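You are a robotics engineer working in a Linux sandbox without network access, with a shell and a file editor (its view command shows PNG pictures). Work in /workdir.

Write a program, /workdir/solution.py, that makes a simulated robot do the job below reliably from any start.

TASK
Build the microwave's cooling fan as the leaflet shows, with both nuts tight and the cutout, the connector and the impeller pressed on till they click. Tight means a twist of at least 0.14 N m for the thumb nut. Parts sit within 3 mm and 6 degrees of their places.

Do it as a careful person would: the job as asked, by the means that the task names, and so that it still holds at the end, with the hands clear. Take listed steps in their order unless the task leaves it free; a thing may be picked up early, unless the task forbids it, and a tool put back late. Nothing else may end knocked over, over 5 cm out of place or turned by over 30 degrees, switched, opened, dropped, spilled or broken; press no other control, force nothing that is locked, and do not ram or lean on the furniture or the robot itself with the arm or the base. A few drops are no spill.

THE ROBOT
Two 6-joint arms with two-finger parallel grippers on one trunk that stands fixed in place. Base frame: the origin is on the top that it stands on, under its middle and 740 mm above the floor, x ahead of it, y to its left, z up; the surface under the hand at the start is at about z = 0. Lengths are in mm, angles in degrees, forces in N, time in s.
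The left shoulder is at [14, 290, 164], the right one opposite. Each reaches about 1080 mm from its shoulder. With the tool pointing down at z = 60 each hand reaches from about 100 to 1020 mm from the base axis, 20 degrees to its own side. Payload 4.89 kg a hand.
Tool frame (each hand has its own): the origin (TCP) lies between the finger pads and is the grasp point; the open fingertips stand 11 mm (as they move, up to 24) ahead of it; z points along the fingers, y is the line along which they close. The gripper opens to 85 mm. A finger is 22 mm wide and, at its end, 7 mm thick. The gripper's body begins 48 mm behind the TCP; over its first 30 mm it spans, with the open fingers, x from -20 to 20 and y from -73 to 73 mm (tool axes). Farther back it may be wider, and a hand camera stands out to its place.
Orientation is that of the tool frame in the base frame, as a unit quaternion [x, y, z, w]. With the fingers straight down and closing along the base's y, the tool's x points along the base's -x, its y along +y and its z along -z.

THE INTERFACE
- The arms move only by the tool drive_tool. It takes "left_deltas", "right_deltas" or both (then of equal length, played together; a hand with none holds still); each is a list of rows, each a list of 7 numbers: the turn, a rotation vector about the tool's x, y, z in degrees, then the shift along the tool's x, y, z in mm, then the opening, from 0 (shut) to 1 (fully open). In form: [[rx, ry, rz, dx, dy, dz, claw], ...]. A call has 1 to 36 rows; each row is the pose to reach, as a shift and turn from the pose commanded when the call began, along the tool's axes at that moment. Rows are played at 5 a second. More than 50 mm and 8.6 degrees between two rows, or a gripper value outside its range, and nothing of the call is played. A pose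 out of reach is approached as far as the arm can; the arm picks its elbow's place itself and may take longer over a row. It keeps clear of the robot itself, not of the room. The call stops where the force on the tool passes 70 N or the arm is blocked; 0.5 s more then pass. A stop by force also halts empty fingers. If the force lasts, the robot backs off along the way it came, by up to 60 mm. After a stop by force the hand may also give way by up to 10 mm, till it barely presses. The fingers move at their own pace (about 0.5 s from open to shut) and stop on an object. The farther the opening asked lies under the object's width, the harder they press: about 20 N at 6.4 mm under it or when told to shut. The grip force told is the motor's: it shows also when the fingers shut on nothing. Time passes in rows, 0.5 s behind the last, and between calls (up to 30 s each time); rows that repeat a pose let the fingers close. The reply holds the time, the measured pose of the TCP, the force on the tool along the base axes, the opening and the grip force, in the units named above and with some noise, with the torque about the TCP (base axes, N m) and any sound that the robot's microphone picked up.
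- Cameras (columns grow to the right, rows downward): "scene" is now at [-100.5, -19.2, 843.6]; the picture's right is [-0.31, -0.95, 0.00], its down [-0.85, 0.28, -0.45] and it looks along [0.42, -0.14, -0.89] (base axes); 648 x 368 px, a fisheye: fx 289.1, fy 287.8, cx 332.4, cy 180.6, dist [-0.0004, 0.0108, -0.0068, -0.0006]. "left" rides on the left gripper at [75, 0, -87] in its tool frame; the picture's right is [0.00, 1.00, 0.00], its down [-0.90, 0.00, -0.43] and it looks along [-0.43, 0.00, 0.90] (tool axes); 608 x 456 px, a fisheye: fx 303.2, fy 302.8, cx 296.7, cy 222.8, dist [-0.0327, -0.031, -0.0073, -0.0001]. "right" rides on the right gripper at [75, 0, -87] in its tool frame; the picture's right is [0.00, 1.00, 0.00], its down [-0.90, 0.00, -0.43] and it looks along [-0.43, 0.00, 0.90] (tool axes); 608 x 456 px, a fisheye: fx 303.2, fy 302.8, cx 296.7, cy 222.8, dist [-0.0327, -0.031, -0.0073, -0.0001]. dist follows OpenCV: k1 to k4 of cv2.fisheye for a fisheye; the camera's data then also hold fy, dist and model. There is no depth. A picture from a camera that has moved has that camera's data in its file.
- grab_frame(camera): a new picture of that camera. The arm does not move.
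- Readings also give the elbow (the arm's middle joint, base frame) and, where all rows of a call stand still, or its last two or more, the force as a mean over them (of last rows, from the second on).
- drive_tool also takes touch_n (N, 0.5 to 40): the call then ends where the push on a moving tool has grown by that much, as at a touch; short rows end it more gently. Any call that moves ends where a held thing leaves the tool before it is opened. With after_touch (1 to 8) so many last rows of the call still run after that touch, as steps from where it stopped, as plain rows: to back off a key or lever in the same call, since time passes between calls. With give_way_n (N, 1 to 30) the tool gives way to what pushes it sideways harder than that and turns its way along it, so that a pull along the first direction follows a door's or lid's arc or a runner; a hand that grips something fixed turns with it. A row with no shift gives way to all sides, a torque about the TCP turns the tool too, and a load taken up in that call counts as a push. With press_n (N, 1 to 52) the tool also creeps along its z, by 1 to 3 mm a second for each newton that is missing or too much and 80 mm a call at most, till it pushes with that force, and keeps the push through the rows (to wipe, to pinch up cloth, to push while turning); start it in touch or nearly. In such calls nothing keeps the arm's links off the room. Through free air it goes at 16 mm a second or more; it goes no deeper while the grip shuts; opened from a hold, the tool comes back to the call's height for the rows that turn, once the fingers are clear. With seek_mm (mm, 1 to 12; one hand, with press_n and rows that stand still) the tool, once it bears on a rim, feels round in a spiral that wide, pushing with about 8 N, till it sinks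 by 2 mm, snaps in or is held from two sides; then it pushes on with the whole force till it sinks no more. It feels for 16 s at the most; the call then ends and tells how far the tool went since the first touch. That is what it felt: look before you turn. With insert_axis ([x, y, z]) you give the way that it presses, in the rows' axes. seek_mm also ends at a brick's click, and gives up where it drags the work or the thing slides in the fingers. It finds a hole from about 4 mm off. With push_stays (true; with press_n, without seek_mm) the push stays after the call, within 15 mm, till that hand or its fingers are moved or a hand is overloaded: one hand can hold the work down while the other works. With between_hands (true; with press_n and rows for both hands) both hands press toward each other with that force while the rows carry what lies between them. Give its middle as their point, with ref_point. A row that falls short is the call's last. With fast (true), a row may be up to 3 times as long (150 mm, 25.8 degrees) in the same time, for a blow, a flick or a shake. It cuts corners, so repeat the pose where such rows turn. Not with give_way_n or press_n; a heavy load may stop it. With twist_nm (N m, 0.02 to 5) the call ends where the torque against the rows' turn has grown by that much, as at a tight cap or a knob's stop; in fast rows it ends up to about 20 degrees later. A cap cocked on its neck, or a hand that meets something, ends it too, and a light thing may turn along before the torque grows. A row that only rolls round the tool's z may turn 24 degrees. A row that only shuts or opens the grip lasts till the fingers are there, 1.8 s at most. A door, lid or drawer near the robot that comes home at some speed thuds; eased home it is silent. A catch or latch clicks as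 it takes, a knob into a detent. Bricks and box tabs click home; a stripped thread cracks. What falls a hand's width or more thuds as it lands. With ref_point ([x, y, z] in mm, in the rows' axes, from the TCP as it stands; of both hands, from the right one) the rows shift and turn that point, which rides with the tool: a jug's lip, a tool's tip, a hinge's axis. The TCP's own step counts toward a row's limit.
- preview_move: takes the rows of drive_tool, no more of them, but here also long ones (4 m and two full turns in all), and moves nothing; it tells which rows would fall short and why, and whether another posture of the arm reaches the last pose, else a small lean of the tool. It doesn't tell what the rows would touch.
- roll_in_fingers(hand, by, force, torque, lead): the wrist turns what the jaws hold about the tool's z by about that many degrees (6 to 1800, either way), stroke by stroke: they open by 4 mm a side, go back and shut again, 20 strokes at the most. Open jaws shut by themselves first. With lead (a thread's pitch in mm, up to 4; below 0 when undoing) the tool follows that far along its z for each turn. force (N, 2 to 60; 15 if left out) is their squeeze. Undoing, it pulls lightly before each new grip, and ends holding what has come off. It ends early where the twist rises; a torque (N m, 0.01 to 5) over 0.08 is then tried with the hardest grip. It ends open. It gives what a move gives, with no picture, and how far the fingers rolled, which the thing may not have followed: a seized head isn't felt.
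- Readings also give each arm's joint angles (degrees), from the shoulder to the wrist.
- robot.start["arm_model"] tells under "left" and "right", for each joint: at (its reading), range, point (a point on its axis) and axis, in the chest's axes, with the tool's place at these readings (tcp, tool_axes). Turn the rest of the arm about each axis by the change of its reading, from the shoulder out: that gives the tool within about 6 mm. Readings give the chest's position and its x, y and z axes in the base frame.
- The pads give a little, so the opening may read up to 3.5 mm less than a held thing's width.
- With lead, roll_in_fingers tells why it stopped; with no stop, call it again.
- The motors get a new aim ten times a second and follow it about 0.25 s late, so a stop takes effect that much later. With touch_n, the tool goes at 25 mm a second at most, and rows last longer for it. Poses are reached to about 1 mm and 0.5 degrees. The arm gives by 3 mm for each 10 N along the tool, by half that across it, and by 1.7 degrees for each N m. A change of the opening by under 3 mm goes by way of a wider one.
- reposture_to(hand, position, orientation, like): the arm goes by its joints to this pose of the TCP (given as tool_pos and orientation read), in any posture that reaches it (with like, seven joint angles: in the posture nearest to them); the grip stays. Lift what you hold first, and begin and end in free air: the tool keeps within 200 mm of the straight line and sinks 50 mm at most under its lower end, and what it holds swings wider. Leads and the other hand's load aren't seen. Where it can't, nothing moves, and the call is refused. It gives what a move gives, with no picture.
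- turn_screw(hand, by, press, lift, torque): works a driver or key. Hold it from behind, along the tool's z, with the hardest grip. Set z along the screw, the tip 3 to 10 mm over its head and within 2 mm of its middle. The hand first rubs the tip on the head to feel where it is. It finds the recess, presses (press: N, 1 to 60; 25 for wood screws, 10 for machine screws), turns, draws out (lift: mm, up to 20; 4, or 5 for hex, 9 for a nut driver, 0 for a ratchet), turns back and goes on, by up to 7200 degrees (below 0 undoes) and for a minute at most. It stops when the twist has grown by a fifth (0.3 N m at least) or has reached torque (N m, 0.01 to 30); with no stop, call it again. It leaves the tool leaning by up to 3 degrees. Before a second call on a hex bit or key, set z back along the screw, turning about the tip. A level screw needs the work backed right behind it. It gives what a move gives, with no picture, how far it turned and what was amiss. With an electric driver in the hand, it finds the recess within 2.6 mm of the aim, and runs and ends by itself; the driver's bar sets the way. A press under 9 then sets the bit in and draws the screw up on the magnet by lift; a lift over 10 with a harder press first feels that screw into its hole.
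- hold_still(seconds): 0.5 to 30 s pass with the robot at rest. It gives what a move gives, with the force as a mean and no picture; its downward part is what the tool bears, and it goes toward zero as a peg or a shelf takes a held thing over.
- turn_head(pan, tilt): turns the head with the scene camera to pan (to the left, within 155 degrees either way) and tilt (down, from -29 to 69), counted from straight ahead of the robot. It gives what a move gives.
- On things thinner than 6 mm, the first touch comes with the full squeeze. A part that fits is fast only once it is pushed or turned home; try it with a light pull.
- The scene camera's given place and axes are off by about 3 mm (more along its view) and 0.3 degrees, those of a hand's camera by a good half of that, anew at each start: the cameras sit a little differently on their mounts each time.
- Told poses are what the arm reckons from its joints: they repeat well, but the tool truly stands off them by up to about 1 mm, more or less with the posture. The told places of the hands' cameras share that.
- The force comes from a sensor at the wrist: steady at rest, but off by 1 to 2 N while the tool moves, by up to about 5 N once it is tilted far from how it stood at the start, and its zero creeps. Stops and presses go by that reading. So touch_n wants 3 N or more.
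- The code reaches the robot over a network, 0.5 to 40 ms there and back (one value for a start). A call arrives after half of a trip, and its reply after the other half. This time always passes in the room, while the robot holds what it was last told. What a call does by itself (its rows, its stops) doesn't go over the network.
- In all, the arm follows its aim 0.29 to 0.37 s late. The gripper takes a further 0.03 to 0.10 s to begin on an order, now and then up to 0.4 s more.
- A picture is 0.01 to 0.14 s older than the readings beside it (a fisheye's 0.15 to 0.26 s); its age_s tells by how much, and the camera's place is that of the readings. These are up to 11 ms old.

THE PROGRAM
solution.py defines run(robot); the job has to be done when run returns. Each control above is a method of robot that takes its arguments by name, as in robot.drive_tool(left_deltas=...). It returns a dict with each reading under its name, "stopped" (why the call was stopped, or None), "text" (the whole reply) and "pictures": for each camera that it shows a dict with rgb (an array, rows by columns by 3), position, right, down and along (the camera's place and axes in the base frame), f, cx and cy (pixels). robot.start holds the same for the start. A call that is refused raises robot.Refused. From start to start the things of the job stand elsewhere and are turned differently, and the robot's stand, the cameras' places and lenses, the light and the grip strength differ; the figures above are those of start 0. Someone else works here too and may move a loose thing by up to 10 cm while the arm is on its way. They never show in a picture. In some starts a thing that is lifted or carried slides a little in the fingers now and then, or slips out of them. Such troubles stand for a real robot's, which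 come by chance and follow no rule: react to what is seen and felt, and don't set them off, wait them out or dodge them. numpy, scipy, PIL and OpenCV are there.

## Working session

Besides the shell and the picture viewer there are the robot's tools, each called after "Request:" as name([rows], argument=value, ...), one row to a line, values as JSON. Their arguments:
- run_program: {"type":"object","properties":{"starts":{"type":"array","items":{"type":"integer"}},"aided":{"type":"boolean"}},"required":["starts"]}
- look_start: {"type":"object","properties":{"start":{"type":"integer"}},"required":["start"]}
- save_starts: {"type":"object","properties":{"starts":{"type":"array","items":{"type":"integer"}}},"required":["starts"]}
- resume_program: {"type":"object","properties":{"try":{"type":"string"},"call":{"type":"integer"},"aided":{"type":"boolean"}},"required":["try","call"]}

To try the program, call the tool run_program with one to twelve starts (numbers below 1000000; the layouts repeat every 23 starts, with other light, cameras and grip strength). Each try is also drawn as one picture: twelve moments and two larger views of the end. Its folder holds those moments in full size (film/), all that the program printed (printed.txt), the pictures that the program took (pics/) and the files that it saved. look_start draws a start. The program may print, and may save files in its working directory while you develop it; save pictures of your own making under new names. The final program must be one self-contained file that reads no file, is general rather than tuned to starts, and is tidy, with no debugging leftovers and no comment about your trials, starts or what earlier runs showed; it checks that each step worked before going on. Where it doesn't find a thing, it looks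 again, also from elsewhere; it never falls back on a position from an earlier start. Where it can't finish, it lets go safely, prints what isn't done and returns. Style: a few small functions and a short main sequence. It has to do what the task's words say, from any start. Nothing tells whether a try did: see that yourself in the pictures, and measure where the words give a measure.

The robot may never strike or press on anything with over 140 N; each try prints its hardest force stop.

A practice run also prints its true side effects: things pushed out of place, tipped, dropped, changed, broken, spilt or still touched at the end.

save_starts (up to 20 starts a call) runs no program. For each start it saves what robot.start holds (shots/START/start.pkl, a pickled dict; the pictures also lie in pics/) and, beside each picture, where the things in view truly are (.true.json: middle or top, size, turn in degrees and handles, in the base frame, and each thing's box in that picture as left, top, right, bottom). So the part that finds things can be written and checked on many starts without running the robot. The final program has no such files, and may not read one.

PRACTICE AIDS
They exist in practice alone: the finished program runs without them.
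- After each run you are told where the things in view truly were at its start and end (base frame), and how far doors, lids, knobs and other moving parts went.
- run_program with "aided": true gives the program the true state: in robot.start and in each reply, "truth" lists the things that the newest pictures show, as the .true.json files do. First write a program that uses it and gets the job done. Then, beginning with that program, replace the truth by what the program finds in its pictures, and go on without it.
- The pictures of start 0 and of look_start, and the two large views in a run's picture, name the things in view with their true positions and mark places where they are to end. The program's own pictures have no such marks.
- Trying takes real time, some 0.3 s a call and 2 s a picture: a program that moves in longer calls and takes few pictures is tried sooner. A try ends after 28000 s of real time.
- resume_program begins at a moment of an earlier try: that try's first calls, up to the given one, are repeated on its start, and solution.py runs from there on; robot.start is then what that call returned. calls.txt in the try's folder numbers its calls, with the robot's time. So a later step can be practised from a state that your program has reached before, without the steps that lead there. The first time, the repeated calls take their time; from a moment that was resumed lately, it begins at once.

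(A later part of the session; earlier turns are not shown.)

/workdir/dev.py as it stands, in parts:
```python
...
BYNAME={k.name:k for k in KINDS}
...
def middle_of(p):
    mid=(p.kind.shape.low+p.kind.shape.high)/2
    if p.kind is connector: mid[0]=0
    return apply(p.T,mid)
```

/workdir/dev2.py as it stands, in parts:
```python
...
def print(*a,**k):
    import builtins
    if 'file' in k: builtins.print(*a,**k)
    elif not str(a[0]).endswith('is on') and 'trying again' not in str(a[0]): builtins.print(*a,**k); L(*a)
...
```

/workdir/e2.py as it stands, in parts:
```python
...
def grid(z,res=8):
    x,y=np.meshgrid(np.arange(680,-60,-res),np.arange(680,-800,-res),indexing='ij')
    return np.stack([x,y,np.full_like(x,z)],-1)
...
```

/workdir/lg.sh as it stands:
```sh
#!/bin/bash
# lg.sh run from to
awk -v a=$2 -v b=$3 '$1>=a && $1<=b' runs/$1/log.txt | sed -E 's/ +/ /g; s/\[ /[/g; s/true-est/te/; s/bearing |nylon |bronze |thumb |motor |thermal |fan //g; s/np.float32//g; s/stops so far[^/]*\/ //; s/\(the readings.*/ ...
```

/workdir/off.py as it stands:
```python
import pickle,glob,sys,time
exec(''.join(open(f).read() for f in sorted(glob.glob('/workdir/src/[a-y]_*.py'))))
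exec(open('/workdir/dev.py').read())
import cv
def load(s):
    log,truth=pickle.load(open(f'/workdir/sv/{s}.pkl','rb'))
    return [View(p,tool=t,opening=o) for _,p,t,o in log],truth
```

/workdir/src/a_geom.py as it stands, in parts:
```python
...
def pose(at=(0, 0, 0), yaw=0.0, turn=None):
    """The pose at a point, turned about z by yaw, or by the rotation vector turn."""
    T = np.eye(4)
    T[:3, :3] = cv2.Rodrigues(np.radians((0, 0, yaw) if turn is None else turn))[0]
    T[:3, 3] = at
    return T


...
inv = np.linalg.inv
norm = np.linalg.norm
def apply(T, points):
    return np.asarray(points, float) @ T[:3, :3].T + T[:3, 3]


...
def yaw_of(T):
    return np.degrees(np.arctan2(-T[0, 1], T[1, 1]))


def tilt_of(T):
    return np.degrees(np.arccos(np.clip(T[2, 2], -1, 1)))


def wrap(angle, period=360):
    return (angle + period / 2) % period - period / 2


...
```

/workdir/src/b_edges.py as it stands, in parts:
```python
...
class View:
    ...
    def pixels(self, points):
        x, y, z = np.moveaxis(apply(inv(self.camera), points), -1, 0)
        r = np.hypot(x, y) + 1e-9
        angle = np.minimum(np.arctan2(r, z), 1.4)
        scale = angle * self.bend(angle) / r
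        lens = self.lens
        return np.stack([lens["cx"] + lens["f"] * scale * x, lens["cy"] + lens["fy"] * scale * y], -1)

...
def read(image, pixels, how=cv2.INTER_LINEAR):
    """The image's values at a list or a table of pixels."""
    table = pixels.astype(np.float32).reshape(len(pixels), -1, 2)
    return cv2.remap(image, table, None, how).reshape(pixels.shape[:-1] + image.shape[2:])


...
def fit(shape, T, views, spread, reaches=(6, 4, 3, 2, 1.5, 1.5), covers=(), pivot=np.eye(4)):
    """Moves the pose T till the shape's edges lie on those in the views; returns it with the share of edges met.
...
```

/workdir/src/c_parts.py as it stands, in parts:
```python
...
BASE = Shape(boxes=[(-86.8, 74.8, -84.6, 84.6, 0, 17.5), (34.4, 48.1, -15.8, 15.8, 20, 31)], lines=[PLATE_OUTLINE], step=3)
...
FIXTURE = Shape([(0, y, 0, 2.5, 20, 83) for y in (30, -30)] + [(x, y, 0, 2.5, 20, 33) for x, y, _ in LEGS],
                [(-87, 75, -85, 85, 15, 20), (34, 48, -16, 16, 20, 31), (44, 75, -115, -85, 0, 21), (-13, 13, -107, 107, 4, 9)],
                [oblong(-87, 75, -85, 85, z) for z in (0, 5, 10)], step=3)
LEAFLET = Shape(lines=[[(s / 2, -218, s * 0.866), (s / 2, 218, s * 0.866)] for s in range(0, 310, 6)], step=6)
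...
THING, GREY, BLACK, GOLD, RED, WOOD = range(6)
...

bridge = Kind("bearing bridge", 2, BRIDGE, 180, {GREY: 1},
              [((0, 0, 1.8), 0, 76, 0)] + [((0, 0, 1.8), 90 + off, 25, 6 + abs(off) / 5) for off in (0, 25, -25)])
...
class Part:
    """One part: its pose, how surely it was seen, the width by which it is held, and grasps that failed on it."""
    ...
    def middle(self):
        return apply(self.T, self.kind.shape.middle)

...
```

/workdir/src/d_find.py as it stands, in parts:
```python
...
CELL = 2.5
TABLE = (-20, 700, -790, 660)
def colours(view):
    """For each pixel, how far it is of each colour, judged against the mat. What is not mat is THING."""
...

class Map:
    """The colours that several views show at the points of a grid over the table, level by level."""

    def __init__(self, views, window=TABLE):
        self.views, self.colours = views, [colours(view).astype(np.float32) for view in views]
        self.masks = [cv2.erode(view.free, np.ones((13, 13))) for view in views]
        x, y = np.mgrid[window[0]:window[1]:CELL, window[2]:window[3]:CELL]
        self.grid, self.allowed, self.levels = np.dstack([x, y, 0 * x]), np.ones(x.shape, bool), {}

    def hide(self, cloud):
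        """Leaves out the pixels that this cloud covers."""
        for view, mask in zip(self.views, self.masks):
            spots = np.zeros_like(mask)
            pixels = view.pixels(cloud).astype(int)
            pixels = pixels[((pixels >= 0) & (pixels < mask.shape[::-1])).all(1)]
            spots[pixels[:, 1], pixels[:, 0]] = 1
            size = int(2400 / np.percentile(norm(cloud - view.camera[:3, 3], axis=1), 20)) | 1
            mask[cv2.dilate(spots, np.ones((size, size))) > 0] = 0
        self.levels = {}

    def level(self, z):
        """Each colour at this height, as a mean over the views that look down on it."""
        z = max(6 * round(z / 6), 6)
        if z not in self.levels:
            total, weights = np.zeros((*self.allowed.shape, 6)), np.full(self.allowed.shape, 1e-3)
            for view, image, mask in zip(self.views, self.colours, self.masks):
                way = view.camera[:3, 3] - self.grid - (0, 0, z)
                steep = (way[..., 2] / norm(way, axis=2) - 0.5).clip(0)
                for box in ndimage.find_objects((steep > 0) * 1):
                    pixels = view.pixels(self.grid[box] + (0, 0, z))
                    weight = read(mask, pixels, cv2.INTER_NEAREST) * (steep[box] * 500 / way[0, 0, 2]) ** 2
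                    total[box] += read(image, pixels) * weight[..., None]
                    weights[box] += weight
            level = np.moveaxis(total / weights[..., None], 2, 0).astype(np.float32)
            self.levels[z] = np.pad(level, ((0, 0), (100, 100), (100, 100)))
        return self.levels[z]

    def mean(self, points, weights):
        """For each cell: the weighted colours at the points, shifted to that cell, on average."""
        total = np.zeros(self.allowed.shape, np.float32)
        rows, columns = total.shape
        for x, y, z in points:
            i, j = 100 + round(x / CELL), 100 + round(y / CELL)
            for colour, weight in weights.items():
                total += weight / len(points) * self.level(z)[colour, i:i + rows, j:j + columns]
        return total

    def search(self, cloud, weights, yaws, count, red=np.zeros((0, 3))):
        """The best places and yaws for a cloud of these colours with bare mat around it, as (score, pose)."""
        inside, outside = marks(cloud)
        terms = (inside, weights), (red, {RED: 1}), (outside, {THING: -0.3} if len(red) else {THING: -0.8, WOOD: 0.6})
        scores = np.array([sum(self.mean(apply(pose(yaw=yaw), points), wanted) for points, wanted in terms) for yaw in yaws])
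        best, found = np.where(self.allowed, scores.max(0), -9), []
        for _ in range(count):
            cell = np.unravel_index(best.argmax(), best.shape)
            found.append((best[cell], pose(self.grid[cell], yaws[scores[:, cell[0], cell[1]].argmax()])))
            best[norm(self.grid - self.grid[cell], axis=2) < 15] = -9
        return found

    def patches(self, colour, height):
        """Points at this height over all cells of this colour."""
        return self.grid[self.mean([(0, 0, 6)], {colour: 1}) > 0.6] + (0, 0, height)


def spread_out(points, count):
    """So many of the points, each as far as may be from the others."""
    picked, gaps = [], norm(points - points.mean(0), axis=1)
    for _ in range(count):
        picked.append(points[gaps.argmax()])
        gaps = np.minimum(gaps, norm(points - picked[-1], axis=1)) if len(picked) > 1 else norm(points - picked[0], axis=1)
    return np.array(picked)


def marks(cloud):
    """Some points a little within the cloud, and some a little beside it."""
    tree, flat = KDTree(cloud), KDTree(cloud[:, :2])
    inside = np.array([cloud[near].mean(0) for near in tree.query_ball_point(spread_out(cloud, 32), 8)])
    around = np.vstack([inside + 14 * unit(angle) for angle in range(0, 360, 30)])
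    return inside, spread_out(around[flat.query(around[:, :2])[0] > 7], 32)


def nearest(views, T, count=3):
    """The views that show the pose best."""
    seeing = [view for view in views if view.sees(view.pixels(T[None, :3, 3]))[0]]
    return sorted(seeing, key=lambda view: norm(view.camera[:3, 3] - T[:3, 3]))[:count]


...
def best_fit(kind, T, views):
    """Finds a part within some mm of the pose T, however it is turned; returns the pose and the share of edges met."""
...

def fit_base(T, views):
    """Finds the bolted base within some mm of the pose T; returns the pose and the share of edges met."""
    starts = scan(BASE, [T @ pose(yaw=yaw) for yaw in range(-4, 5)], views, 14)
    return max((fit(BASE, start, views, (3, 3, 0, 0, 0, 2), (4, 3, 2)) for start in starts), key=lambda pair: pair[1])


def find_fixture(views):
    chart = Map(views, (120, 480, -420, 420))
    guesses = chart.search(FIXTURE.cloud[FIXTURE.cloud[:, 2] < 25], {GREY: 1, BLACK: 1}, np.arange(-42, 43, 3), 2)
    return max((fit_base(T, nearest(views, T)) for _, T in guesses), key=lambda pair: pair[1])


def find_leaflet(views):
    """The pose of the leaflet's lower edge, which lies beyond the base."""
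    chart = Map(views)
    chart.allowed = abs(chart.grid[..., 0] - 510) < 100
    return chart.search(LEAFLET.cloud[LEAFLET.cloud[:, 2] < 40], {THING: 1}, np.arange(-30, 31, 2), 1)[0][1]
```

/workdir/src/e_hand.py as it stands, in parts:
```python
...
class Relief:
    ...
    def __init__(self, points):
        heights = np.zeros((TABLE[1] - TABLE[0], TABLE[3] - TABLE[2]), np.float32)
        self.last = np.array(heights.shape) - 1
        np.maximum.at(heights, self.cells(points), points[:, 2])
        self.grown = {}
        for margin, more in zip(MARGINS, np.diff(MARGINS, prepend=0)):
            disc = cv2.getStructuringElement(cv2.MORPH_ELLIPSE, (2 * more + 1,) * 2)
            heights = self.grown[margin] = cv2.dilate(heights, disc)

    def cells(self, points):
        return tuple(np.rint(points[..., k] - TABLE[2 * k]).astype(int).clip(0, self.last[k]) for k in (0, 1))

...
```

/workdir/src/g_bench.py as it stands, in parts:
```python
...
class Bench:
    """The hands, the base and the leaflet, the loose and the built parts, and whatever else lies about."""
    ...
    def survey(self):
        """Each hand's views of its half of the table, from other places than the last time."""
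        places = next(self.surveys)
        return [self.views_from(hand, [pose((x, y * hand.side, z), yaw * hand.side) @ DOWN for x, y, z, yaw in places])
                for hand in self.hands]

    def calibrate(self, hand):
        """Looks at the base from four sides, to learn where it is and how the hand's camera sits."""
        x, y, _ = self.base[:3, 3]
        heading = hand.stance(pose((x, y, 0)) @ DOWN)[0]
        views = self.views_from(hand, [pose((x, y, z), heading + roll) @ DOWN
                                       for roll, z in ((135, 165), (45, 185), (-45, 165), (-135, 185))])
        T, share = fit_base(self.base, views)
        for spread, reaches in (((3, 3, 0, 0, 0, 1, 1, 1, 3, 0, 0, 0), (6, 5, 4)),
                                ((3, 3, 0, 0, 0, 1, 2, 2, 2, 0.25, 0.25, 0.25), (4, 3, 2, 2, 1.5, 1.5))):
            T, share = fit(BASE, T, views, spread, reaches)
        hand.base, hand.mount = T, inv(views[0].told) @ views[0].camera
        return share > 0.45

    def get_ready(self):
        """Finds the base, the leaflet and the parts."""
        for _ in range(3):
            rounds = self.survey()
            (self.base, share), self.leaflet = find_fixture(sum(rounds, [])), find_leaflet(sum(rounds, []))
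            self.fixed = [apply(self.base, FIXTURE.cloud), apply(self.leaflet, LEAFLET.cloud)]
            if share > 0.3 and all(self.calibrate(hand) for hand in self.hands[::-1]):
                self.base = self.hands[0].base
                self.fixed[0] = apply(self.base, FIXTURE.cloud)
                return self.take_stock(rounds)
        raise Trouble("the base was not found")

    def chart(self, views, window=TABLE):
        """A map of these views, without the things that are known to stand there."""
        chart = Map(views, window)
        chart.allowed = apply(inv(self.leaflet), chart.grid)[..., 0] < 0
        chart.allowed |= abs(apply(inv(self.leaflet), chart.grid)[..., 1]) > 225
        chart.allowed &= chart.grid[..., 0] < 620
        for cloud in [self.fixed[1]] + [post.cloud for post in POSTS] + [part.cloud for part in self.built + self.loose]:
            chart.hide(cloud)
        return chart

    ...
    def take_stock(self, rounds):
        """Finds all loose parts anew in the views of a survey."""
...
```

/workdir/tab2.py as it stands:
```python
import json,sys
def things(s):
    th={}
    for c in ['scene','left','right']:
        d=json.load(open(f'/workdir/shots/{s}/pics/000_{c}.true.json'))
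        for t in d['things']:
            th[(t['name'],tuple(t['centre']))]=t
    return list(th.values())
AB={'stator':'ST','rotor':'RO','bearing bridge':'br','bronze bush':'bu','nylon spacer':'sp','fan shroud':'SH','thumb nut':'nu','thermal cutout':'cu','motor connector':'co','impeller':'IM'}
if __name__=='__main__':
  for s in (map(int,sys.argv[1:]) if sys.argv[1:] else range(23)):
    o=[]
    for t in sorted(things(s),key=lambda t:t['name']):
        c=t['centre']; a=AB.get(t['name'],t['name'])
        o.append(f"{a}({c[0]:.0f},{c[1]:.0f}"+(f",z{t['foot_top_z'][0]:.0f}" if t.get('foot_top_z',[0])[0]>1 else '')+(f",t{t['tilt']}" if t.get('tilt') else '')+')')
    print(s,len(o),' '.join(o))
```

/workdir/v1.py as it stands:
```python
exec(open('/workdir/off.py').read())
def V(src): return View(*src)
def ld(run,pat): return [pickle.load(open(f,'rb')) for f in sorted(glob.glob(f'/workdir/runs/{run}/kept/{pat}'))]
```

View /tmp/a.png

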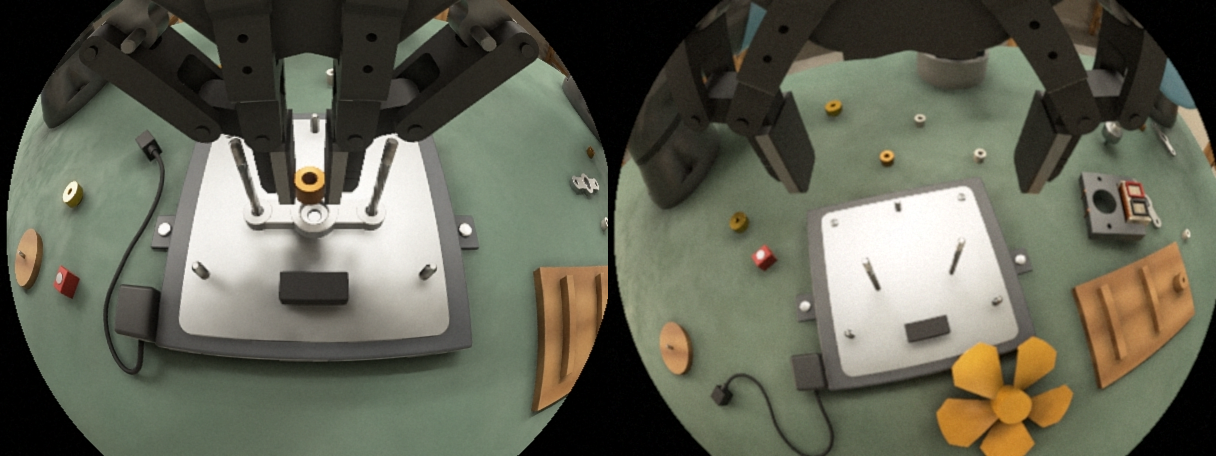

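```bash
cd /workdir && cat > e8.py <<'E'
exec(open('/workdir/v1.py').read())
for run in ('023_start3','023_start4','023_start5'):
    srcs,B=ld(run,'*cal.pkl')[0]; vs=[V((s[0],np.eye(4),s[2],s[3])) for s in srcs]
    print(run,B[:2,3],yaw_of(B))
    for v in vs:
        T,q=fit_base(B,[v]); T2,q2=fit(BASE,T,[v],(3,3,4,0,0,1),(4,3,2,1.5)); print('  ',T[:2,3],'%.1f %.2f'%(yaw_of(T),q),T2[:3,3],'%.2f'%q2)
E
OMP_NUM_THREADS=1 python3 e8.py
```

```text
023_start3 [ 291.65 -123.4 ] -0.3602943985815849
   [ 297.24 -118.57] -0.4 0.49 [ 297.24 -118.89   -3.57] 0.85
   [ 296.18 -123.42] -0.3 0.49 [ 297.32 -123.42   -3.94] 0.79
   [ 292.5  -122.88] -0.2 0.43 [ 292.37 -123.29   -2.94] 0.75
   [ 291.96 -118.47] -0.3 0.51 [ 292.61 -118.5    -3.81] 0.89
023_start4 [ 291.27 -118.49] 0.04490900089384408
   [ 297.55 -124.01] -0.0 0.76 [ 297.71 -123.6     1.17] 0.73
   [ 292.11 -123.81] 0.0 0.73 [ 292.27 -123.93    1.3 ] 0.71
   [ 292.43 -118.45] 0.4 0.66 [ 292.18 -118.11    1.35] 0.67
   [ 297.51 -119.01] 0.1 0.78 [ 297.62 -118.46    1.09] 0.78
023_start5 [ 293.95 -119.69] 0.08740468338013335
   [ 296.29 -120.26] 0.2 0.87 [ 296.33 -120.26    0.45] 0.87
   [ 294.84 -120.86] 0.1 0.82 [ 294.88 -120.84   -0.17] 0.82
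   [ 294.24 -119.07] 0.1 0.76 [ 294.15 -119.04    0.3 ] 0.76
   [ 295.74 -118.57] 0.2 0.86 [ 295.73 -118.5     0.25] 0.87
```

```bash
cd /workdir && ./lg.sh 023_start3 58 77 | tail -5; ./lg.sh 023_start4 254 273 | head -14; grep -h -A4 "plan.*stator" runs/023_start[589]/log.txt | grep -E "plan|sight" | cut -c1-150;  grep -h "stock" runs/023_start0/log.txt | cut -c1-90; python3 tab2.py 0 5 6 10 11 16 17 20 21 | grep -o "stator[^;]*" | cut -c1-60 | head -12
```

```text
 66 110 plan 1s bridge 32.0 left w 76 85 [178.6 240.9 19.3] y-143 t45.0 | [290. -120.4 39.3] y180 t45.0
 72 126 seen [181.5 243.4 -0. ] y37 t0.0 d [-0.9 -0.4 -0. ] sh 0.59 0.71 te [0.5 0.6 0. ] tilt 0 dyaw 0
 75 134 shut 76.0 [177.7 240.8 19.5] y-143 t44.9
 77 139 > stopped in row 11 (left hand): the held thing left the tool
 77 139 TROUBLE a bridge has slipped from the fingers
 254 327 lower [0.8 -0.4 12.4]
 255 328 press 7 [-0.1 -0.1 0.2] [-1.3, -2.5, 6.1] None
 256 335 > the right went: [2.5, -6.0, -2.9] / stopped in row 3 (right hand): sank
 256 335 press 7 [2.4 -6.2 -2.8] [0.4, 0.0, 0.5] None
 259 338 sight d [-0.1 -0.3 -0. ] [-0. -0. 0.] sh 0.42 base [0.5 0.4] te [-5. 2. 0.1] tilt 1
 260 339 > stopped in row 1 (right hand): the force on the tool passed its limit at 70 N 
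 262 341 > stopped in row 2 (right hand): touch
 262 341 lower [-0.8 -1.3 12. ]
 263 343 press 7 [-0.4 0.6 0.1] [0.9, -5.3, 6.4] None
 264 350 > the right went: [-0.7, -5.4, -2.0] / stopped in row 3 (right hand): sank
 264 350 press 7 [-0.6 -5.5 -1.8] [0.9, 0.6, 0.6] None
 267 354 sight d [-0.2 0.3 0. ] [-0. -0.1 -0. ] sh 0.48 base [0.4 0.1] te [-4.5 1.5 0.2] tilt 1
 268 355 > stopped in row 1 (right hand): the force on the tool passed its limit at 70 N 
 270 357 > stopped in row 2 (right hand): touch
 185   355 plan 0s stator 14.8 right w 76 85 [175.1 -76.1  30.4] y61 t9.8 | [ 312.5 -119.5   56.8] y180 t0.0
 198   382 sight d [ 0.8 -0.8  0.2] [0.  0.9 0.2] sh 0.56 base [0.6 0.1] true-est [-0.  -0.7  0.8] tilt 0 dyaw 0
 189   386 plan 0s stator 15.0 right w 76 85 [169.7 150.   23.6] y85 t10.4 | [313.4 -70.8  56.8] y-0 t0.0
 202   413 sight d [-0.7 -0.3  0.1] [-0.  -0.3 -0.1] sh 0.68 base [0.1 0.1] true-est [-0.3  0.3 -0.1] tilt 1 dyaw -0
 149   286 plan 0s stator 18.5 right w 76 85 [129.  195.1  26.6] y83 t20.9 | [ 312.3 -120.    60.4] y180 t30.0
 162   315 sight d [ 0.1 -0.2 -0.1] [-0.1 -0.2 -0.5] sh 0.68 base [ 0.1 -0.2] true-est [ 0.9 -0.7  0.5] tilt 1 dyaw -0
  58   101 stock 87s impeller(302,-342,9,t1|1.57) stator(348,57,15,t17|1.49) shroud(280,-5
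```

```bash
cd /workdir && python3 - <<'E'
def sub(f,*pairs):
    s=open(f).read()
    for a,b in zip(pairs[::2],pairs[1::2]):
        assert a in s,(f,a); s=s.replace(a,b)
    open(f,'w').write(s)
s=open('src/g_bench.py').read()
a=s.index("        T, share = fit_base(self.base, views)"); b=s.index("    def get_ready")
s=s[:a]+'''        hand.base, correction, share = fit_mount(self.base, views)
        hand.mount = hand.mount @ correction
        return share > 0.55

'''+s[b:]
open('src/g_bench.py','w').write(s)
sub('src/d_find.py',"(3, 3, 0, 0, 0, 2), (4, 3, 2)) for start","(3, 3, 3, 0, 0, 2), (4, 3, 2)) for start",
'''def find_fixture(views):''','''def fit_mount(T, views):
    """From views all round the base: its pose, the correction of the camera's mount, and the share of edges met."""
    seen, before = [fit_base(T, [view])[0] for view in views], views[0].camera
    T = pose(np.mean(seen, 0)[:3, 3] * (1, 1, 0), np.median([yaw_of(S) for S in seen]))
    shift = np.mean([(T - S)[:3, 3] @ view.camera[:3, :3] for S, view in zip(seen, views)], 0)
    for view in views:
        view.camera = view.camera @ pose(shift)
    T, share = fit(BASE, T, views, (3, 3, 0, 0, 0, 1, 2, 2, 2, 0.25, 0.25, 0.25), (4, 3, 2, 2, 1.5, 1.5))
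    return T, inv(before) @ views[0].camera, share


def find_fixture(views):''')
open('sub.py','w').write('''def sub(f,*pairs):
    f='/workdir/'+f; s=open(f).read()
    for a,b in zip(pairs[::2],pairs[1::2]):
        assert a in s,(f,a); s=s.replace(a,b)
    open(f,'w').write(s)
def cut(f,a,b,new):
    f='/workdir/'+f; s=open(f).read(); i=s.index(a); j=s.index(b,i) if b else len(s); open(f,'w').write(s[:i]+new+s[j:])
''')
E
cat > prep.py <<'E'
# builds ds/<start>.pkl = (survey srcs, mounts, base, truth)
exec(open('/workdir/v1.py').read()); os.makedirs('ds',exist_ok=True)
for run in sys.argv[1:]:
    sv=ld(run,'*survey.pkl'); cal=ld(run,'*cal.pkl')
    if not sv or len(cal)<2: continue
    srcs,seen=sv[0]; ms=[]; o=run
    vs=[V(s) for s in sum(srcs,[])]; B0,q=find_fixture(vs); Lf=find_leaflet(vs); o+=f' {B0[:3,3]} {q:.2f} leaf {Lf[:2,3]}'
    for c,_ in (cal[-1],cal[0]):
        T,m,q=fit_mount(B0,[V((s[0],np.eye(4),s[2],s[3])) for s in c]); ms.append(m); o+=f' | {T[:2,3]} {m[:3,3].round(1)} {q:.2f}'
    tr={(t['name'],tuple(t['centre'])):t for l in seen for t in l if 'centre' in t}
    pickle.dump((srcs,ms,T,Lf,list(tr.values())),open('ds/'+run.split('start')[1]+'.pkl','wb')); print(o,flush=True)
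E
export OMP_NUM_THREADS=1 OPENBLAS_NUM_THREADS=1; time (python3 prep.py 023_start{0,1,2,3,4,5} & python3 prep.py 023_start{6,7,8,9,10,11}; wait)
```

```text
023_start0 [294.59 -69.49   1.64] 0.73 leaf [555.  -97.5] | [295.03 -70.42] [-1.8  0.5  0.6] 0.82 | [295.2 -70.5] [-0.9 -0.2  1. ] 0.79
023_start6 [296.06  80.57  -1.71] 0.82 leaf [562.5 -12.5] | [295.54  79.99] [-0.6 -0.4 -2.8] 0.84 | [295.86  79.52] [ 0.6 -0.5 -1. ] 0.80
023_start1 [ 292.74 -120.37   -1.73] 0.79 leaf [512.5 -70. ] | [ 295.25 -119.18] [0.6 1.7 0.5] 0.84 | [ 294.51 -118.91] [ 1.6  1.3 -0.8] 0.84
023_start7 [295.94 -70.83  -1.93] 0.76 leaf [537.5 -77.5] | [295.22 -70.03] [0.3 2.7 0. ] 0.80 | [295.13 -70.1 ] [-0.7 -0.1 -2. ] 0.85
023_start2 [295.45  79.14   2.92] 0.75 leaf [520. 170.] | [295.69  80.08] [ 0.1 -1.   3.7] 0.74 | [295.33  79.38] [-1.4 -0.6  1.6] 0.78
023_start8 [295.38 -71.48  -0.16] 0.81 leaf [545. -60.] | [295.42 -70.76] [ 0.6  1.6 -2.9] 0.82 | [295.35 -71.04] [-0.7  0.5 -1.2] 0.81
023_start3 [ 292.13 -124.08   -4.26] 0.73 leaf [ 512.5 -120. ] | [ 294.77 -120.46] [ 0.5 -0.4 -0.5] 0.77 | [ 294.93 -121.02] [ 1.8  2.1 -2.5] 0.82
023_start9 [ 292.66 -121.93    1.64] 0.71 leaf [ 477.5 -242.5] | [ 293.51 -119.97] [ 0.2  1.2 -2.5] 0.83 | [ 294.3  -119.47] [ 2.2 -0.8  0.9] 0.85
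023_start4 [ 290.94 -118.66    2.07] 0.60 leaf [ 540. -225.] | [ 295.31 -119.98] [0.3 3.  3. ] 0.77 | [ 294.97 -120.98] [-2.1  1.7  2.5] 0.71
023_start10 [294.74 -21.01   0.9 ] 0.85 leaf [542.5  17.5] | [294.82 -20.1 ] [ 1.3 -0.1 -0. ] 0.85 | [295.17 -19.82] [ 0.2 -0.7  0.5] 0.83
023_start5 [ 293.94 -119.68    0.09] 0.74 leaf [ 535.  -137.5] | [ 294.46 -119.49] [ 0.9  3.1 -0.3] 0.77 | [ 295.25 -119.66] [-0.8  0.8  0.7] 0.83
023_start11 [ 294.05 -121.43   -1.  ] 0.51 leaf [ 540. -165.] | [ 295.09 -120.66] [ 0.9  0.9 -2.9] 0.68 | [ 294.79 -120.8 ] [0.6 2.  2.9] 0.75
real	0m21.527s
user	0m41.812s
sys	0m0.716s
```

```bash
cd /workdir && cat > e9.py <<'E'
exec(open('/workdir/v1.py').read())
cv2.setNumThreads(1)
ALL=[]
_c=candidates
def candidates(*a):
    r=_c(*a); ALL.extend(r); return r
def one(s):
    srcs,ms,B,Lf,tr=pickle.load(open(f'ds/{s}.pkl','rb')); t0=time.time(); ALL.clear()
    b=Bench.__new__(Bench); b.base,b.leaflet,b.loose,b.built=B,Lf,[],[]; b.fixed=[apply(B,FIXTURE.cloud),apply(Lf,LEAFLET.cloud)]
    b.hands=[type('H',(),{'mount':m}) for m in ms]; b.take_stock([[V(x) for x in l] for l in srcs])
    tr=[t for t in tr if t['name'] in BYNAME]; used=set(); o=''; lo=9
    for t in tr:
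        c=[p for p in b.loose if p.kind.name==t['name'] and norm(middle_of(p)[:2]-t['centre'][:2])<(16 if p.kind is shroud else 12)]
        if not c: o+=f" MISS {t['name']}{t['centre']}"+''.join(f"[{p.kind.name} {p.score:.2f}]" for p in ALL if norm(middle_of(p)[:2]-t['centre'][:2])<12); continue
        p=c[0]; used.add(id(p)); dy=abs(wrap(yaw_of(p.T)-t['yaw']-90,p.kind.period)) if p.kind.period and t['tilt']<45 and p.kind is not impeller else 0
        e=(p.score,norm(middle_of(p)-t['centre']),dy,tilt_of(p.T),t['tilt']); lo=min(lo,p.score)
        if e[1]>(15 if p.kind is shroud else 5) or dy>6 or abs(e[3]-e[4])>3 or p.score<1.15: o+=f" off {t['name']}{np.array(e)}"
    o+=''.join(f" FALSE {p.kind.name}{p.T[:2,3]}{p.score:.2f}" for p in b.loose if id(p) not in used)
    fr=sorted([p for p in ALL if all(norm(middle_of(p)[:2]-t['centre'][:2])>16 for t in tr if t['name']==p.kind.name)],key=lambda p:-p.score)[:2]
    import resource
    print(s,len(tr),o,'| low %.2f rej'%lo,[(p.kind.name.split()[-1],p.middle[:2].round().tolist(),round(float(p.score),2)) for p in fr],'%.0fs'%(time.time()-t0),resource.getrusage(0).ru_maxrss//1000,'MB',flush=True)
    return b,tr
if __name__=='__main__' and sys.argv[1:]:
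    for s in sys.argv[1:]: one(s)
E
export OMP_NUM_THREADS=1 OPENBLAS_NUM_THREADS=1; (python3 -m cProfile -s cumtime e9.py 0 | head -32 | cut -c1-150 > /tmp/p.txt; python3 e9.py 1 2 3 4 5) & python3 e9.py 6 7 8 9 10 11; wait; cat /tmp/p.txt
```

```text
6 16  | low 1.40 rej [('bush', [134.0, 94.0], 1.29), ('bush', [213.0, -68.0], 1.18)] 54s 528 MB
1 16  MISS bearing bridge[119.0, 298.0, 4.0][motor connector 1.19] FALSE bearing bridge[261.74 232.85]1.01 | low 1.36 rej [('connector', [100.0, 285.0], 1.29), ('bush', [153.0, -266.0], 1.28)] 45s 531 MB
7 16  | low 1.35 rej [('bush', [129.0, -162.0], 1.3), ('nut', [173.0, 28.0], 1.27)] 47s 534 MB
8 16  MISS rotor[333.0, 260.0, 48.0] FALSE rotor[ -1.71 608.88]0.93 | low 1.26 rej [('bush', [132.0, -137.0], 1.31), ('bush', [189.0, -792.0], 1.27)] 47s 534 MB
2 16  | low 1.30 rej [('bush', [117.0, 148.0], 1.22), ('bush', [258.0, -107.0], 1.18)] 54s 531 MB
9 16  | low 1.39 rej [('bush', [44.0, -240.0], 1.28), ('nut', [331.0, 338.0], 1.23)] 48s 534 MB
3 16  | low 1.17 rej [('bush', [269.0, -269.0], 1.22), ('nut', [77.0, 42.0], 1.1)] 52s 534 MB
10 16  | low 1.29 rej [('bush', [151.0, -230.0], 1.27), ('bush', [250.0, -190.0], 1.27)] 60s 534 MB
4 16  MISS thumb nut[59.0, -171.0, 8.0] FALSE thumb nut[428.34  30.87]0.98 | low 1.35 rej [('bush', [196.0, -293.0], 1.26), ('bush', [392.0, 182.0], 1.17)] 57s 534 MB
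11 16  | low 1.20 rej [('bush', [140.0, -187.0], 1.3), ('bush', [174.0, -324.0], 1.24)] 50s 534 MB
5 16  | low 1.39 rej [('bush', [95.0, -194.0], 1.29), ('nut', [190.0, 37.0], 1.24)] 59s 534 MB
0 16  off rotor[1.22 7.37 0.   0.   0.  ] | low 1.22 rej [('nut', [254.0, 316.0], 1.19), ('bush', [192.0, -268.0], 1.19)] 54s 531 MB
         11352233 function calls (11319623 primitive calls) in 54.793 seconds

   Ordered by: cumulative time

   ncalls  tottime  percall  cumtime  percall filename:lineno(function)
    399/1    0.028    0.000   54.795   54.795 {built-in method builtins.exec}
        1    0.000    0.000   54.795   54.795 e9.py:1(<module>)
        1    0.007    0.007   54.243   54.243 e9.py:7(one)
        1    0.000    0.000   54.197   54.197 <string>:918(take_stock)
        1    0.000    0.000   53.702   53.702 <string>:538(identify)
       10    0.000    0.000   53.623    5.362 e9.py:5(candidates)
       10    0.004    0.000   53.623    5.362 <string>:523(candidates)
       52    0.006    0.000   40.055    0.770 <string>:510(best_fit)
       52    6.380    0.123   24.590    0.473 <string>:233(scan)
     7962    0.800    0.000   19.369    0.002 <string>:219(outline)
     5006    0.124    0.000   15.790    0.003 {built-in method builtins.sum}
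85678/69194    0.024    0.000   15.409    0.000 {built-in method builtins.max}
      260    0.001    0.000   15.390    0.059 <string>:520(<genexpr>)
      208    0.002    0.000   15.389    0.074 <string>:497(settle)
      412    0.316    0.001   15.376    0.037 <string>:262(fit)
     6352    0.011    0.000   14.764    0.002 <string>:272(<genexpr>)
     4556    0.061    0.000   14.754    0.003 <string>:247(edge_terms)
       16    0.091    0.006   13.563    0.848 <string>:457(search)
     1209    3.836    0.003   13.236    0.011 <string>:447(mean)
     1608    0.007    0.000   12.975    0.008 <string>:461(<genexpr>)
      240    0.001    0.000   11.349    0.047 <string>:501(<genexpr>)
     7962    3.498    0.000    9.682    0.001 <string>:102(hides)
    50707    3.331    0.000    9.301    0.000 <string>:430(level)
    26736    0.106    0.000    8.005    0.000 <string>:192(read)
    26736    7.259    0.000    7.259    0.000 {remap}
     7994    5.503    0.001    5.656    0.001 <string>:90(holds)
```

```bash
cd /workdir && cat > e10.py <<'E'
exec(open('/workdir/v1.py').read())
rows=[]
for s,pt in ((1,(119,298,4)),(4,(59,-171,8)),(8,(333,260,40))):
    srcs,ms,B,Lf,tr=pickle.load(open(f'ds/{s}.pkl','rb'))
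    vs=[V((x[0],m,x[2],x[3])) for l,m in zip(srcs,ms) for x in l]; vs=sorted(vs,key=lambda v:norm(v.camera[:3,3]-pt))[:6]; ims=[]
    for v in vs:
        u=v.pixels(np.array([pt]))[0]; M=np.array([[1.6,0,80-1.6*u[0]],[0,1.6,80-1.6*u[1]]])
        im=cv2.warpAffine(v.image*(.6+.4*v.free[...,None]),M,(160,160)).astype(np.uint8); w=v.camera[:3,3]-pt
        cv2.putText(im,'%.2f'%(w[2]/norm(w)),(2,12),0,.4,(255,255,0)); ims.append(im)
    rows.append(np.hstack(ims))
cv2.imwrite('/tmp/a.png',np.vstack(rows)[:,:,::-1])
E
python3 e10.py
```

```text
(no output)
```

View /tmp/a.png

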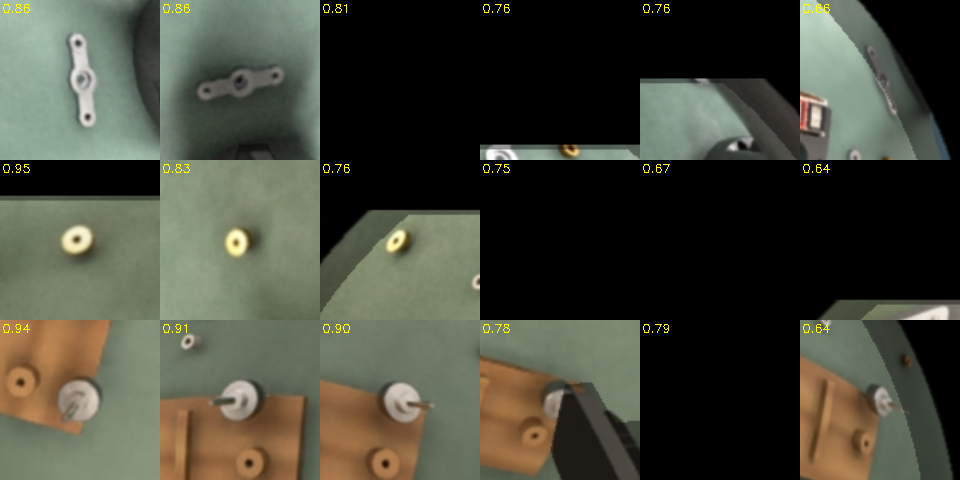

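```bash
cd /workdir && cat > e10.py <<'E'
exec(open('/workdir/v1.py').read())
for s,pt,k,yaw,r in ((1,(119,298,4),bridge,113,0),(4,(59,-171,12),nut,0,0),(8,(333,260,44),rotor,0,1)):
    srcs,ms,B,Lf,tr=pickle.load(open(f'ds/{s}.pkl','rb'))
    vs=[V((x[0],m,x[2],x[3])) for l,m in zip(srcs,ms) for x in l]
    m=Map(vs,(pt[0]-30,pt[0]+30,pt[1]-30,pt[1]+30))
    print(k.name,[(round(float(a),2),T[:2,3],yaw_of(T)) for a,T in m.search(apply(k.rests[r],k.shape.cloud),k.colours,np.arange(0,k.period or 1,6),2)])
    print('  lv',m.level(pt[2])[:,112,112], best_fit(k,pose((*pt[:2],0),yaw)@k.rests[r],vs)[1])
    for v,c in zip(vs,m.colours):
        if any(v is w for w in nearest(vs,pose(pt),3)):
            u=v.pixels(np.array([pt])+(6,0,0)); print('  ',read(c,u)[0],read(v.image,u)[0],read(v.image,v.pixels(np.array([pt])+(-25,0,0)))[0])
E
python3 e10.py
```

```text
bearing bridge [(0.54, array([119. , 300.5]), np.float64(114.00000000000001)), (0.37, array([104. , 295.5]), np.float64(114.00000000000001))]
  lv [0.86 0.17 0.69 0.   0.   0.  ] 0.72095543
   [1. 1. 0. 0. 0. 0.] [186.01 183.59 180.94] [177.3  181.23 175.45]
   [1. 0. 1. 0. 0. 0.] [80.44 78.28 73.98] [81.4  82.44 75.27]
thumb nut [(0.42, array([  61.5, -171. ]), np.float64(-0.0)), (0.12, array([  46.5, -176. ]), np.float64(-0.0))]
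  lv [0.86 0.05 0.   0.08 0.   0.14] 0.85218817
   [0.27 0.12 0.   0.   0.   0.  ] [252.79 247.34 170.51] [141.21 154.84 124.78]
   [0.4 0.4 0.  0.  0.  0. ] [244.76 236.82 188.19] [123.46 134.64 110.84]
   [0.53 0.53 0.   0.   0.   0.  ] [250.22 246.36 203.65] [131.34 144.44 118.95]
rotor [(0.63, array([330.5, 260. ]), np.float64(-0.0)), (0.28, array([340.5, 272.5]), np.float64(-0.0))]
  lv [1. 1. 0. 0. 0. 0.] 0.69735193
   [1. 1. 0. 0. 0. 0.] [154.02 141.17 128.28] [104.1  113.59  96.34]
   [1.   0.89 0.   0.   0.   0.1 ] [142.04 125.44 109.77] [108.9  118.48  99.43]
   [1. 1. 0. 0. 0. 0.] [148.79 133.87 121.37] [125.27 136.84 115.73]
```

```bash
cd /workdir && python3 - <<'E'
from sub import *
cut('src/d_find.py','class Map:','def spread_out','''class Map:
    """The colours that several views show at the points of a grid over the table, level by level."""

    def __init__(self, views, window=TABLE):
        self.views, self.colours = views, [(255 * colours(view)).astype(np.uint8) for view in views]
        self.masks = [cv2.erode(view.free, np.ones((13, 13))) for view in views]
        x, y = np.mgrid[window[0]:window[1]:CELL, window[2]:window[3]:CELL]
        self.grid, self.allowed, self.levels = np.dstack([x, y, 0 * x]), np.ones(x.shape, bool), {}

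    def hide(self, cloud):
        """Leaves out the pixels that this cloud covers."""
        for view, mask in zip(self.views, self.masks):
            spots = np.zeros_like(mask)
            pixels = view.pixels(cloud).astype(int)
            pixels = pixels[((pixels >= 0) & (pixels < mask.shape[::-1])).all(1)]
            spots[pixels[:, 1], pixels[:, 0]] = 1
            size = int(2400 / np.percentile(norm(cloud - view.camera[:3, 3], axis=1), 20)) | 1
            mask[cv2.dilate(spots, np.ones((size, size))) > 0] = 0
        self.levels = {}

    def level(self, z):
        """Each colour at this height, as a mean over the views that look down on it."""
        z = max(6 * round(z / 6), 6)
        if z not in self.levels:
            total, weights = np.zeros((*self.allowed.shape, 6), np.float32), np.full((*self.allowed.shape, 1), 1e-3)
            for view, image, mask in zip(self.views, self.colours, self.masks):
                x, y, height = view.camera[:3, 3] - (0, 0, z)
                steep = height / np.sqrt((self.grid[:, :1, 0] - x) ** 2 + (self.grid[:1, :, 1] - y) ** 2 + height ** 2) - 0.5
                for box in ndimage.find_objects((steep > 0) * 1):
                    pixels = view.pixels(self.grid[box] + (0, 0, z))
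                    weight = read(mask, pixels, cv2.INTER_NEAREST) * (steep[box].clip(0) * 500 / height) ** 2
                    total[box] += read(image, pixels) * weight[..., None].astype(np.float32)
                    weights[box] += weight[..., None]
            self.levels[z] = np.pad(np.moveaxis(total / weights, 2, 0).astype(np.uint8), ((0, 0), (100, 100), (100, 100)))
        return self.levels[z]

    def mean(self, points, weights):
        """For each cell: the weighted colours at the points, shifted to that cell, on average."""
        (rows, columns), sums = self.allowed.shape, np.zeros((len(weights), *self.allowed.shape), np.uint16)
        for (x, y, z), (total, colour) in itertools.product(points, list(zip(sums, weights))):
            i, j = 100 + round(x / CELL), 100 + round(y / CELL)
            total += self.level(z)[colour, i:i + rows, j:j + columns]
        return sum(total * np.float32(weight / 255 / max(len(points), 1)) for total, weight in zip(sums, weights.values()))

    def search(self, cloud, weights, yaws, count, red=np.zeros((0, 3))):
        """The best places and yaws for a cloud of these colours with bare mat or wood around it, as (score, pose)."""
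        inside, outside = marks(cloud)
        terms = (inside, weights), (red, {RED: 1}), (outside, {THING: -0.3} if len(red) else {THING: -0.8, WOOD: 0.6})
        best, turn, found = np.full(self.allowed.shape, -9.0), np.zeros(self.allowed.shape), []
        for yaw in yaws:
            score = sum(self.mean(apply(pose(yaw=yaw), points), wanted) for points, wanted in terms)
            better = self.allowed & (score > best)
            best[better], turn[better] = score[better], yaw
        for _ in range(count):
            cell = np.unravel_index(best.argmax(), best.shape)
            found.append((best[cell], pose(self.grid[cell], turn[cell])))
            best[norm(self.grid - self.grid[cell], axis=2) < 15] = -9
        return found

    def patches(self, colour, height):
        """Points at this height over all cells of this colour."""
        return self.grid[self.mean([(0, 0, 6)], {colour: 1}) > 0.6] + (0, 0, height)


''')
cut('src/d_find.py','def candidates(','def fit_base(','''def candidates(kind, chart, wanted):
    """Parts of this kind that the chart may show; the search ends once as many as are wanted are beyond doubt."""
    guesses, found = [], []
    for rest in kind.rests:
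        period = kind.period if tilt_of(rest) < 45 else 360
        yaws = np.arange(0, period or 1, max(kind.stride, 6))
        guesses += [(score, T @ rest) for score, T in
                    chart.search(apply(rest, kind.shape.cloud), kind.colours, yaws, wanted + 4, apply(rest, kind.red))]
    for score, T in sorted(guesses, key=lambda guess: -guess[0]):
        if score > 0.2 and sum(part.score > 1.4 for part in distinct(found)) < wanted:
            T, share = best_fit(kind, T, chart.views)
            found.append(Part(kind, T, min(score, 0.7) + share))
    return found


def distinct(parts):
    """The surest part at each place, the surest of all first."""
    kept = []
    for part in sorted(parts, key=lambda part: -part.score):
        if all(norm(other.middle - part.middle) > 13 for other in kept):
            kept.append(part)
    return kept


def identify(chart, wanted, fixture):
    """Finds the wanted parts ({kind: how many}) in the chart: the large ones first, and then what the others hid."""
    found, small = [], [cutout, nut, connector, bush, spacer]
    for kinds, least in zip([[impeller], [stator], [shroud], [bridge], [rotor], small, [bridge, rotor, *small]], [1.1] * 6 + [1]):
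        if shroud in kinds:
            chart.hide(fixture)
        for part in distinct([part for kind in kinds if wanted[kind] for part in candidates(kind, chart, wanted[kind])]):
            if part.score > least and wanted[part.kind]:
                wanted[part.kind] -= 1
                found.append(part)
                chart.hide(part.cloud)
    return found


''')
sub('src/c_parts.py',"BRIDGE, 180, {GREY: 1},","BRIDGE, 180, {GREY: 1, BLACK: 0.6},")
sub('src/e_hand.py',"TABLE[3] - TABLE[2]), np.float32)","TABLE[3] - TABLE[2]), np.int16)","self.cells(points), points[:, 2])","self.cells(points), points[:, 2].round().astype(np.int16))")
sub('src/g_bench.py',"chart.allowed &= chart.grid[..., 0] < 620","chart.allowed &= abs(chart.grid[..., 0] - 310) < 310")
E
export OMP_NUM_THREADS=1 OPENBLAS_NUM_THREADS=1; (python3 e9.py 0 1 2 3 4 5) & python3 e9.py 6 7 8 9 10 11; wait
```

```text
6 16  | low 1.40 rej [('bush', [213.0, -68.0], 1.18)] 16s 268 MB
0 16  | low 1.36 rej [('bush', [192.0, -268.0], 1.19), ('bush', [298.0, -209.0], 1.17)] 18s 258 MB
7 16  | low 1.35 rej [('bush', [259.0, -279.0], 1.26), ('spacer', [158.0, -775.0], 1.15)] 18s 268 MB
1 16  | low 1.36 rej [('bush', [153.0, -266.0], 1.28), ('bush', [446.0, -84.0], 1.27)] 35s 264 MB
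8 16  | low 1.26 rej [('nut', [165.0, 19.0], 1.26), ('nut', [180.0, -775.0], 1.1)] 46s 268 MB
2 16  | low 1.33 rej [('bush', [258.0, -107.0], 1.18), ('rotor', [580.0, -20.0], 1.03)] 30s 268 MB
9 16  | low 1.39 rej [('bush', [44.0, -240.0], 1.28), ('bridge', [25.0, 586.0], 0.85)] 18s 268 MB
3 16  | low 1.17 rej [('bush', [269.0, -269.0], 1.22), ('nut', [77.0, 42.0], 1.1)] 33s 268 MB
10 16  | low 1.28 rej [('bush', [151.0, -230.0], 1.27), ('bush', [250.0, -190.0], 1.27)] 21s 268 MB
4 16  MISS thumb nut[59.0, -171.0, 8.0] FALSE thumb nut[345.08 199.31]1.01 | low 1.35 rej [('bush', [196.0, -293.0], 1.26), ('nut', [144.0, 291.0], 1.16)] 44s 268 MB
11 16  off rotor[1.4 6.9 0.  0.  0. ] | low 1.20 rej [('bush', [140.0, -187.0], 1.3), ('bush', [174.0, -324.0], 1.24)] 45s 268 MB
5 16  | low 1.39 rej [('bush', [265.0, -413.0], 1.21), ('bridge', [233.0, 44.0], 1.07)] 17s 268 MB
```

```bash
cd /workdir && cat > e11.py <<'E'
exec(open('/workdir/v1.py').read())
R={}
for run in ['022_start22']+[f'023_start{s}' for s in (0,3,4,5,7,8,9)]:
    L=ld(run,'*put.pkl')
    for k,(src,name,T,B,built,tr) in enumerate(L):
        cov=[(BYNAME[n].shape,P) for n,P in built]; f=lambda v,c: fit(BYNAME[name].shape,T,[v],(1.5,1.5,0,0,0,1),(4,3,2,1.5),c)[1]
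        R.setdefault(k,[name,[],[]])[1].append(f(V(src),cov))
        if k: R[k][2].append(f(V(L[k-1][0]),cov))
for k,(n,a,b) in R.items(): print(k,n,np.array(a),np.array(b))
E
OMP_NUM_THREADS=1 python3 e11.py
```

```text
0 bearing bridge [0.57 0.51 0.55 0.62 0.6  0.62 0.57 0.59] []
1 bronze bush [0.69 0.63 0.39 0.63 0.57 0.72 0.68] [0.41 0.3  0.37 0.36 0.44 0.35 0.36]
2 nylon spacer [0.52 0.69 0.69 0.74 0.66 0.66] [0.18 0.32 0.21 0.14 0.25 0.4 ]
3 nylon spacer [0.71 0.59 0.66 0.59 0.61 0.7 ] [0.34 0.2  0.16 0.29 0.25 0.25]
4 stator [0.73 0.71 0.69 0.69 0.67] [0.17 0.16 0.11 0.1  0.09]
5 rotor [0.76 0.7  0.55 0.73] [0.22 0.19 0.21 0.1 ]
6 nylon spacer [0.59 0.62 0.61 0.63] [0.19 0.15 0.17 0.24]
7 nylon spacer [0.59 0.57 0.71 0.83] [0.   0.04 0.17 0.03]
8 bearing bridge [0.48 0.49 0.3 ] [0.3  0.31 0.27]
9 bronze bush [0.77 0.81 0.63] [0.43 0.45 0.48]
10 thumb nut [0.5  0.54 0.58] [0.15 0.22 0.39]
11 thumb nut [0.54 0.62 0.59] [0.27 0.43 0.31]
12 motor connector [0.61 0.67 0.66] [0.53 0.38 0.26]
13 thermal cutout [0.74 0.77 0.8 ] [0.39 0.5  0.26]
14 impeller [0.78 0.81 0.78] [0.19 0.2  0.19]
15 fan shroud [0.69 0.69 0.67] [0.11 0.09 0.13]
```

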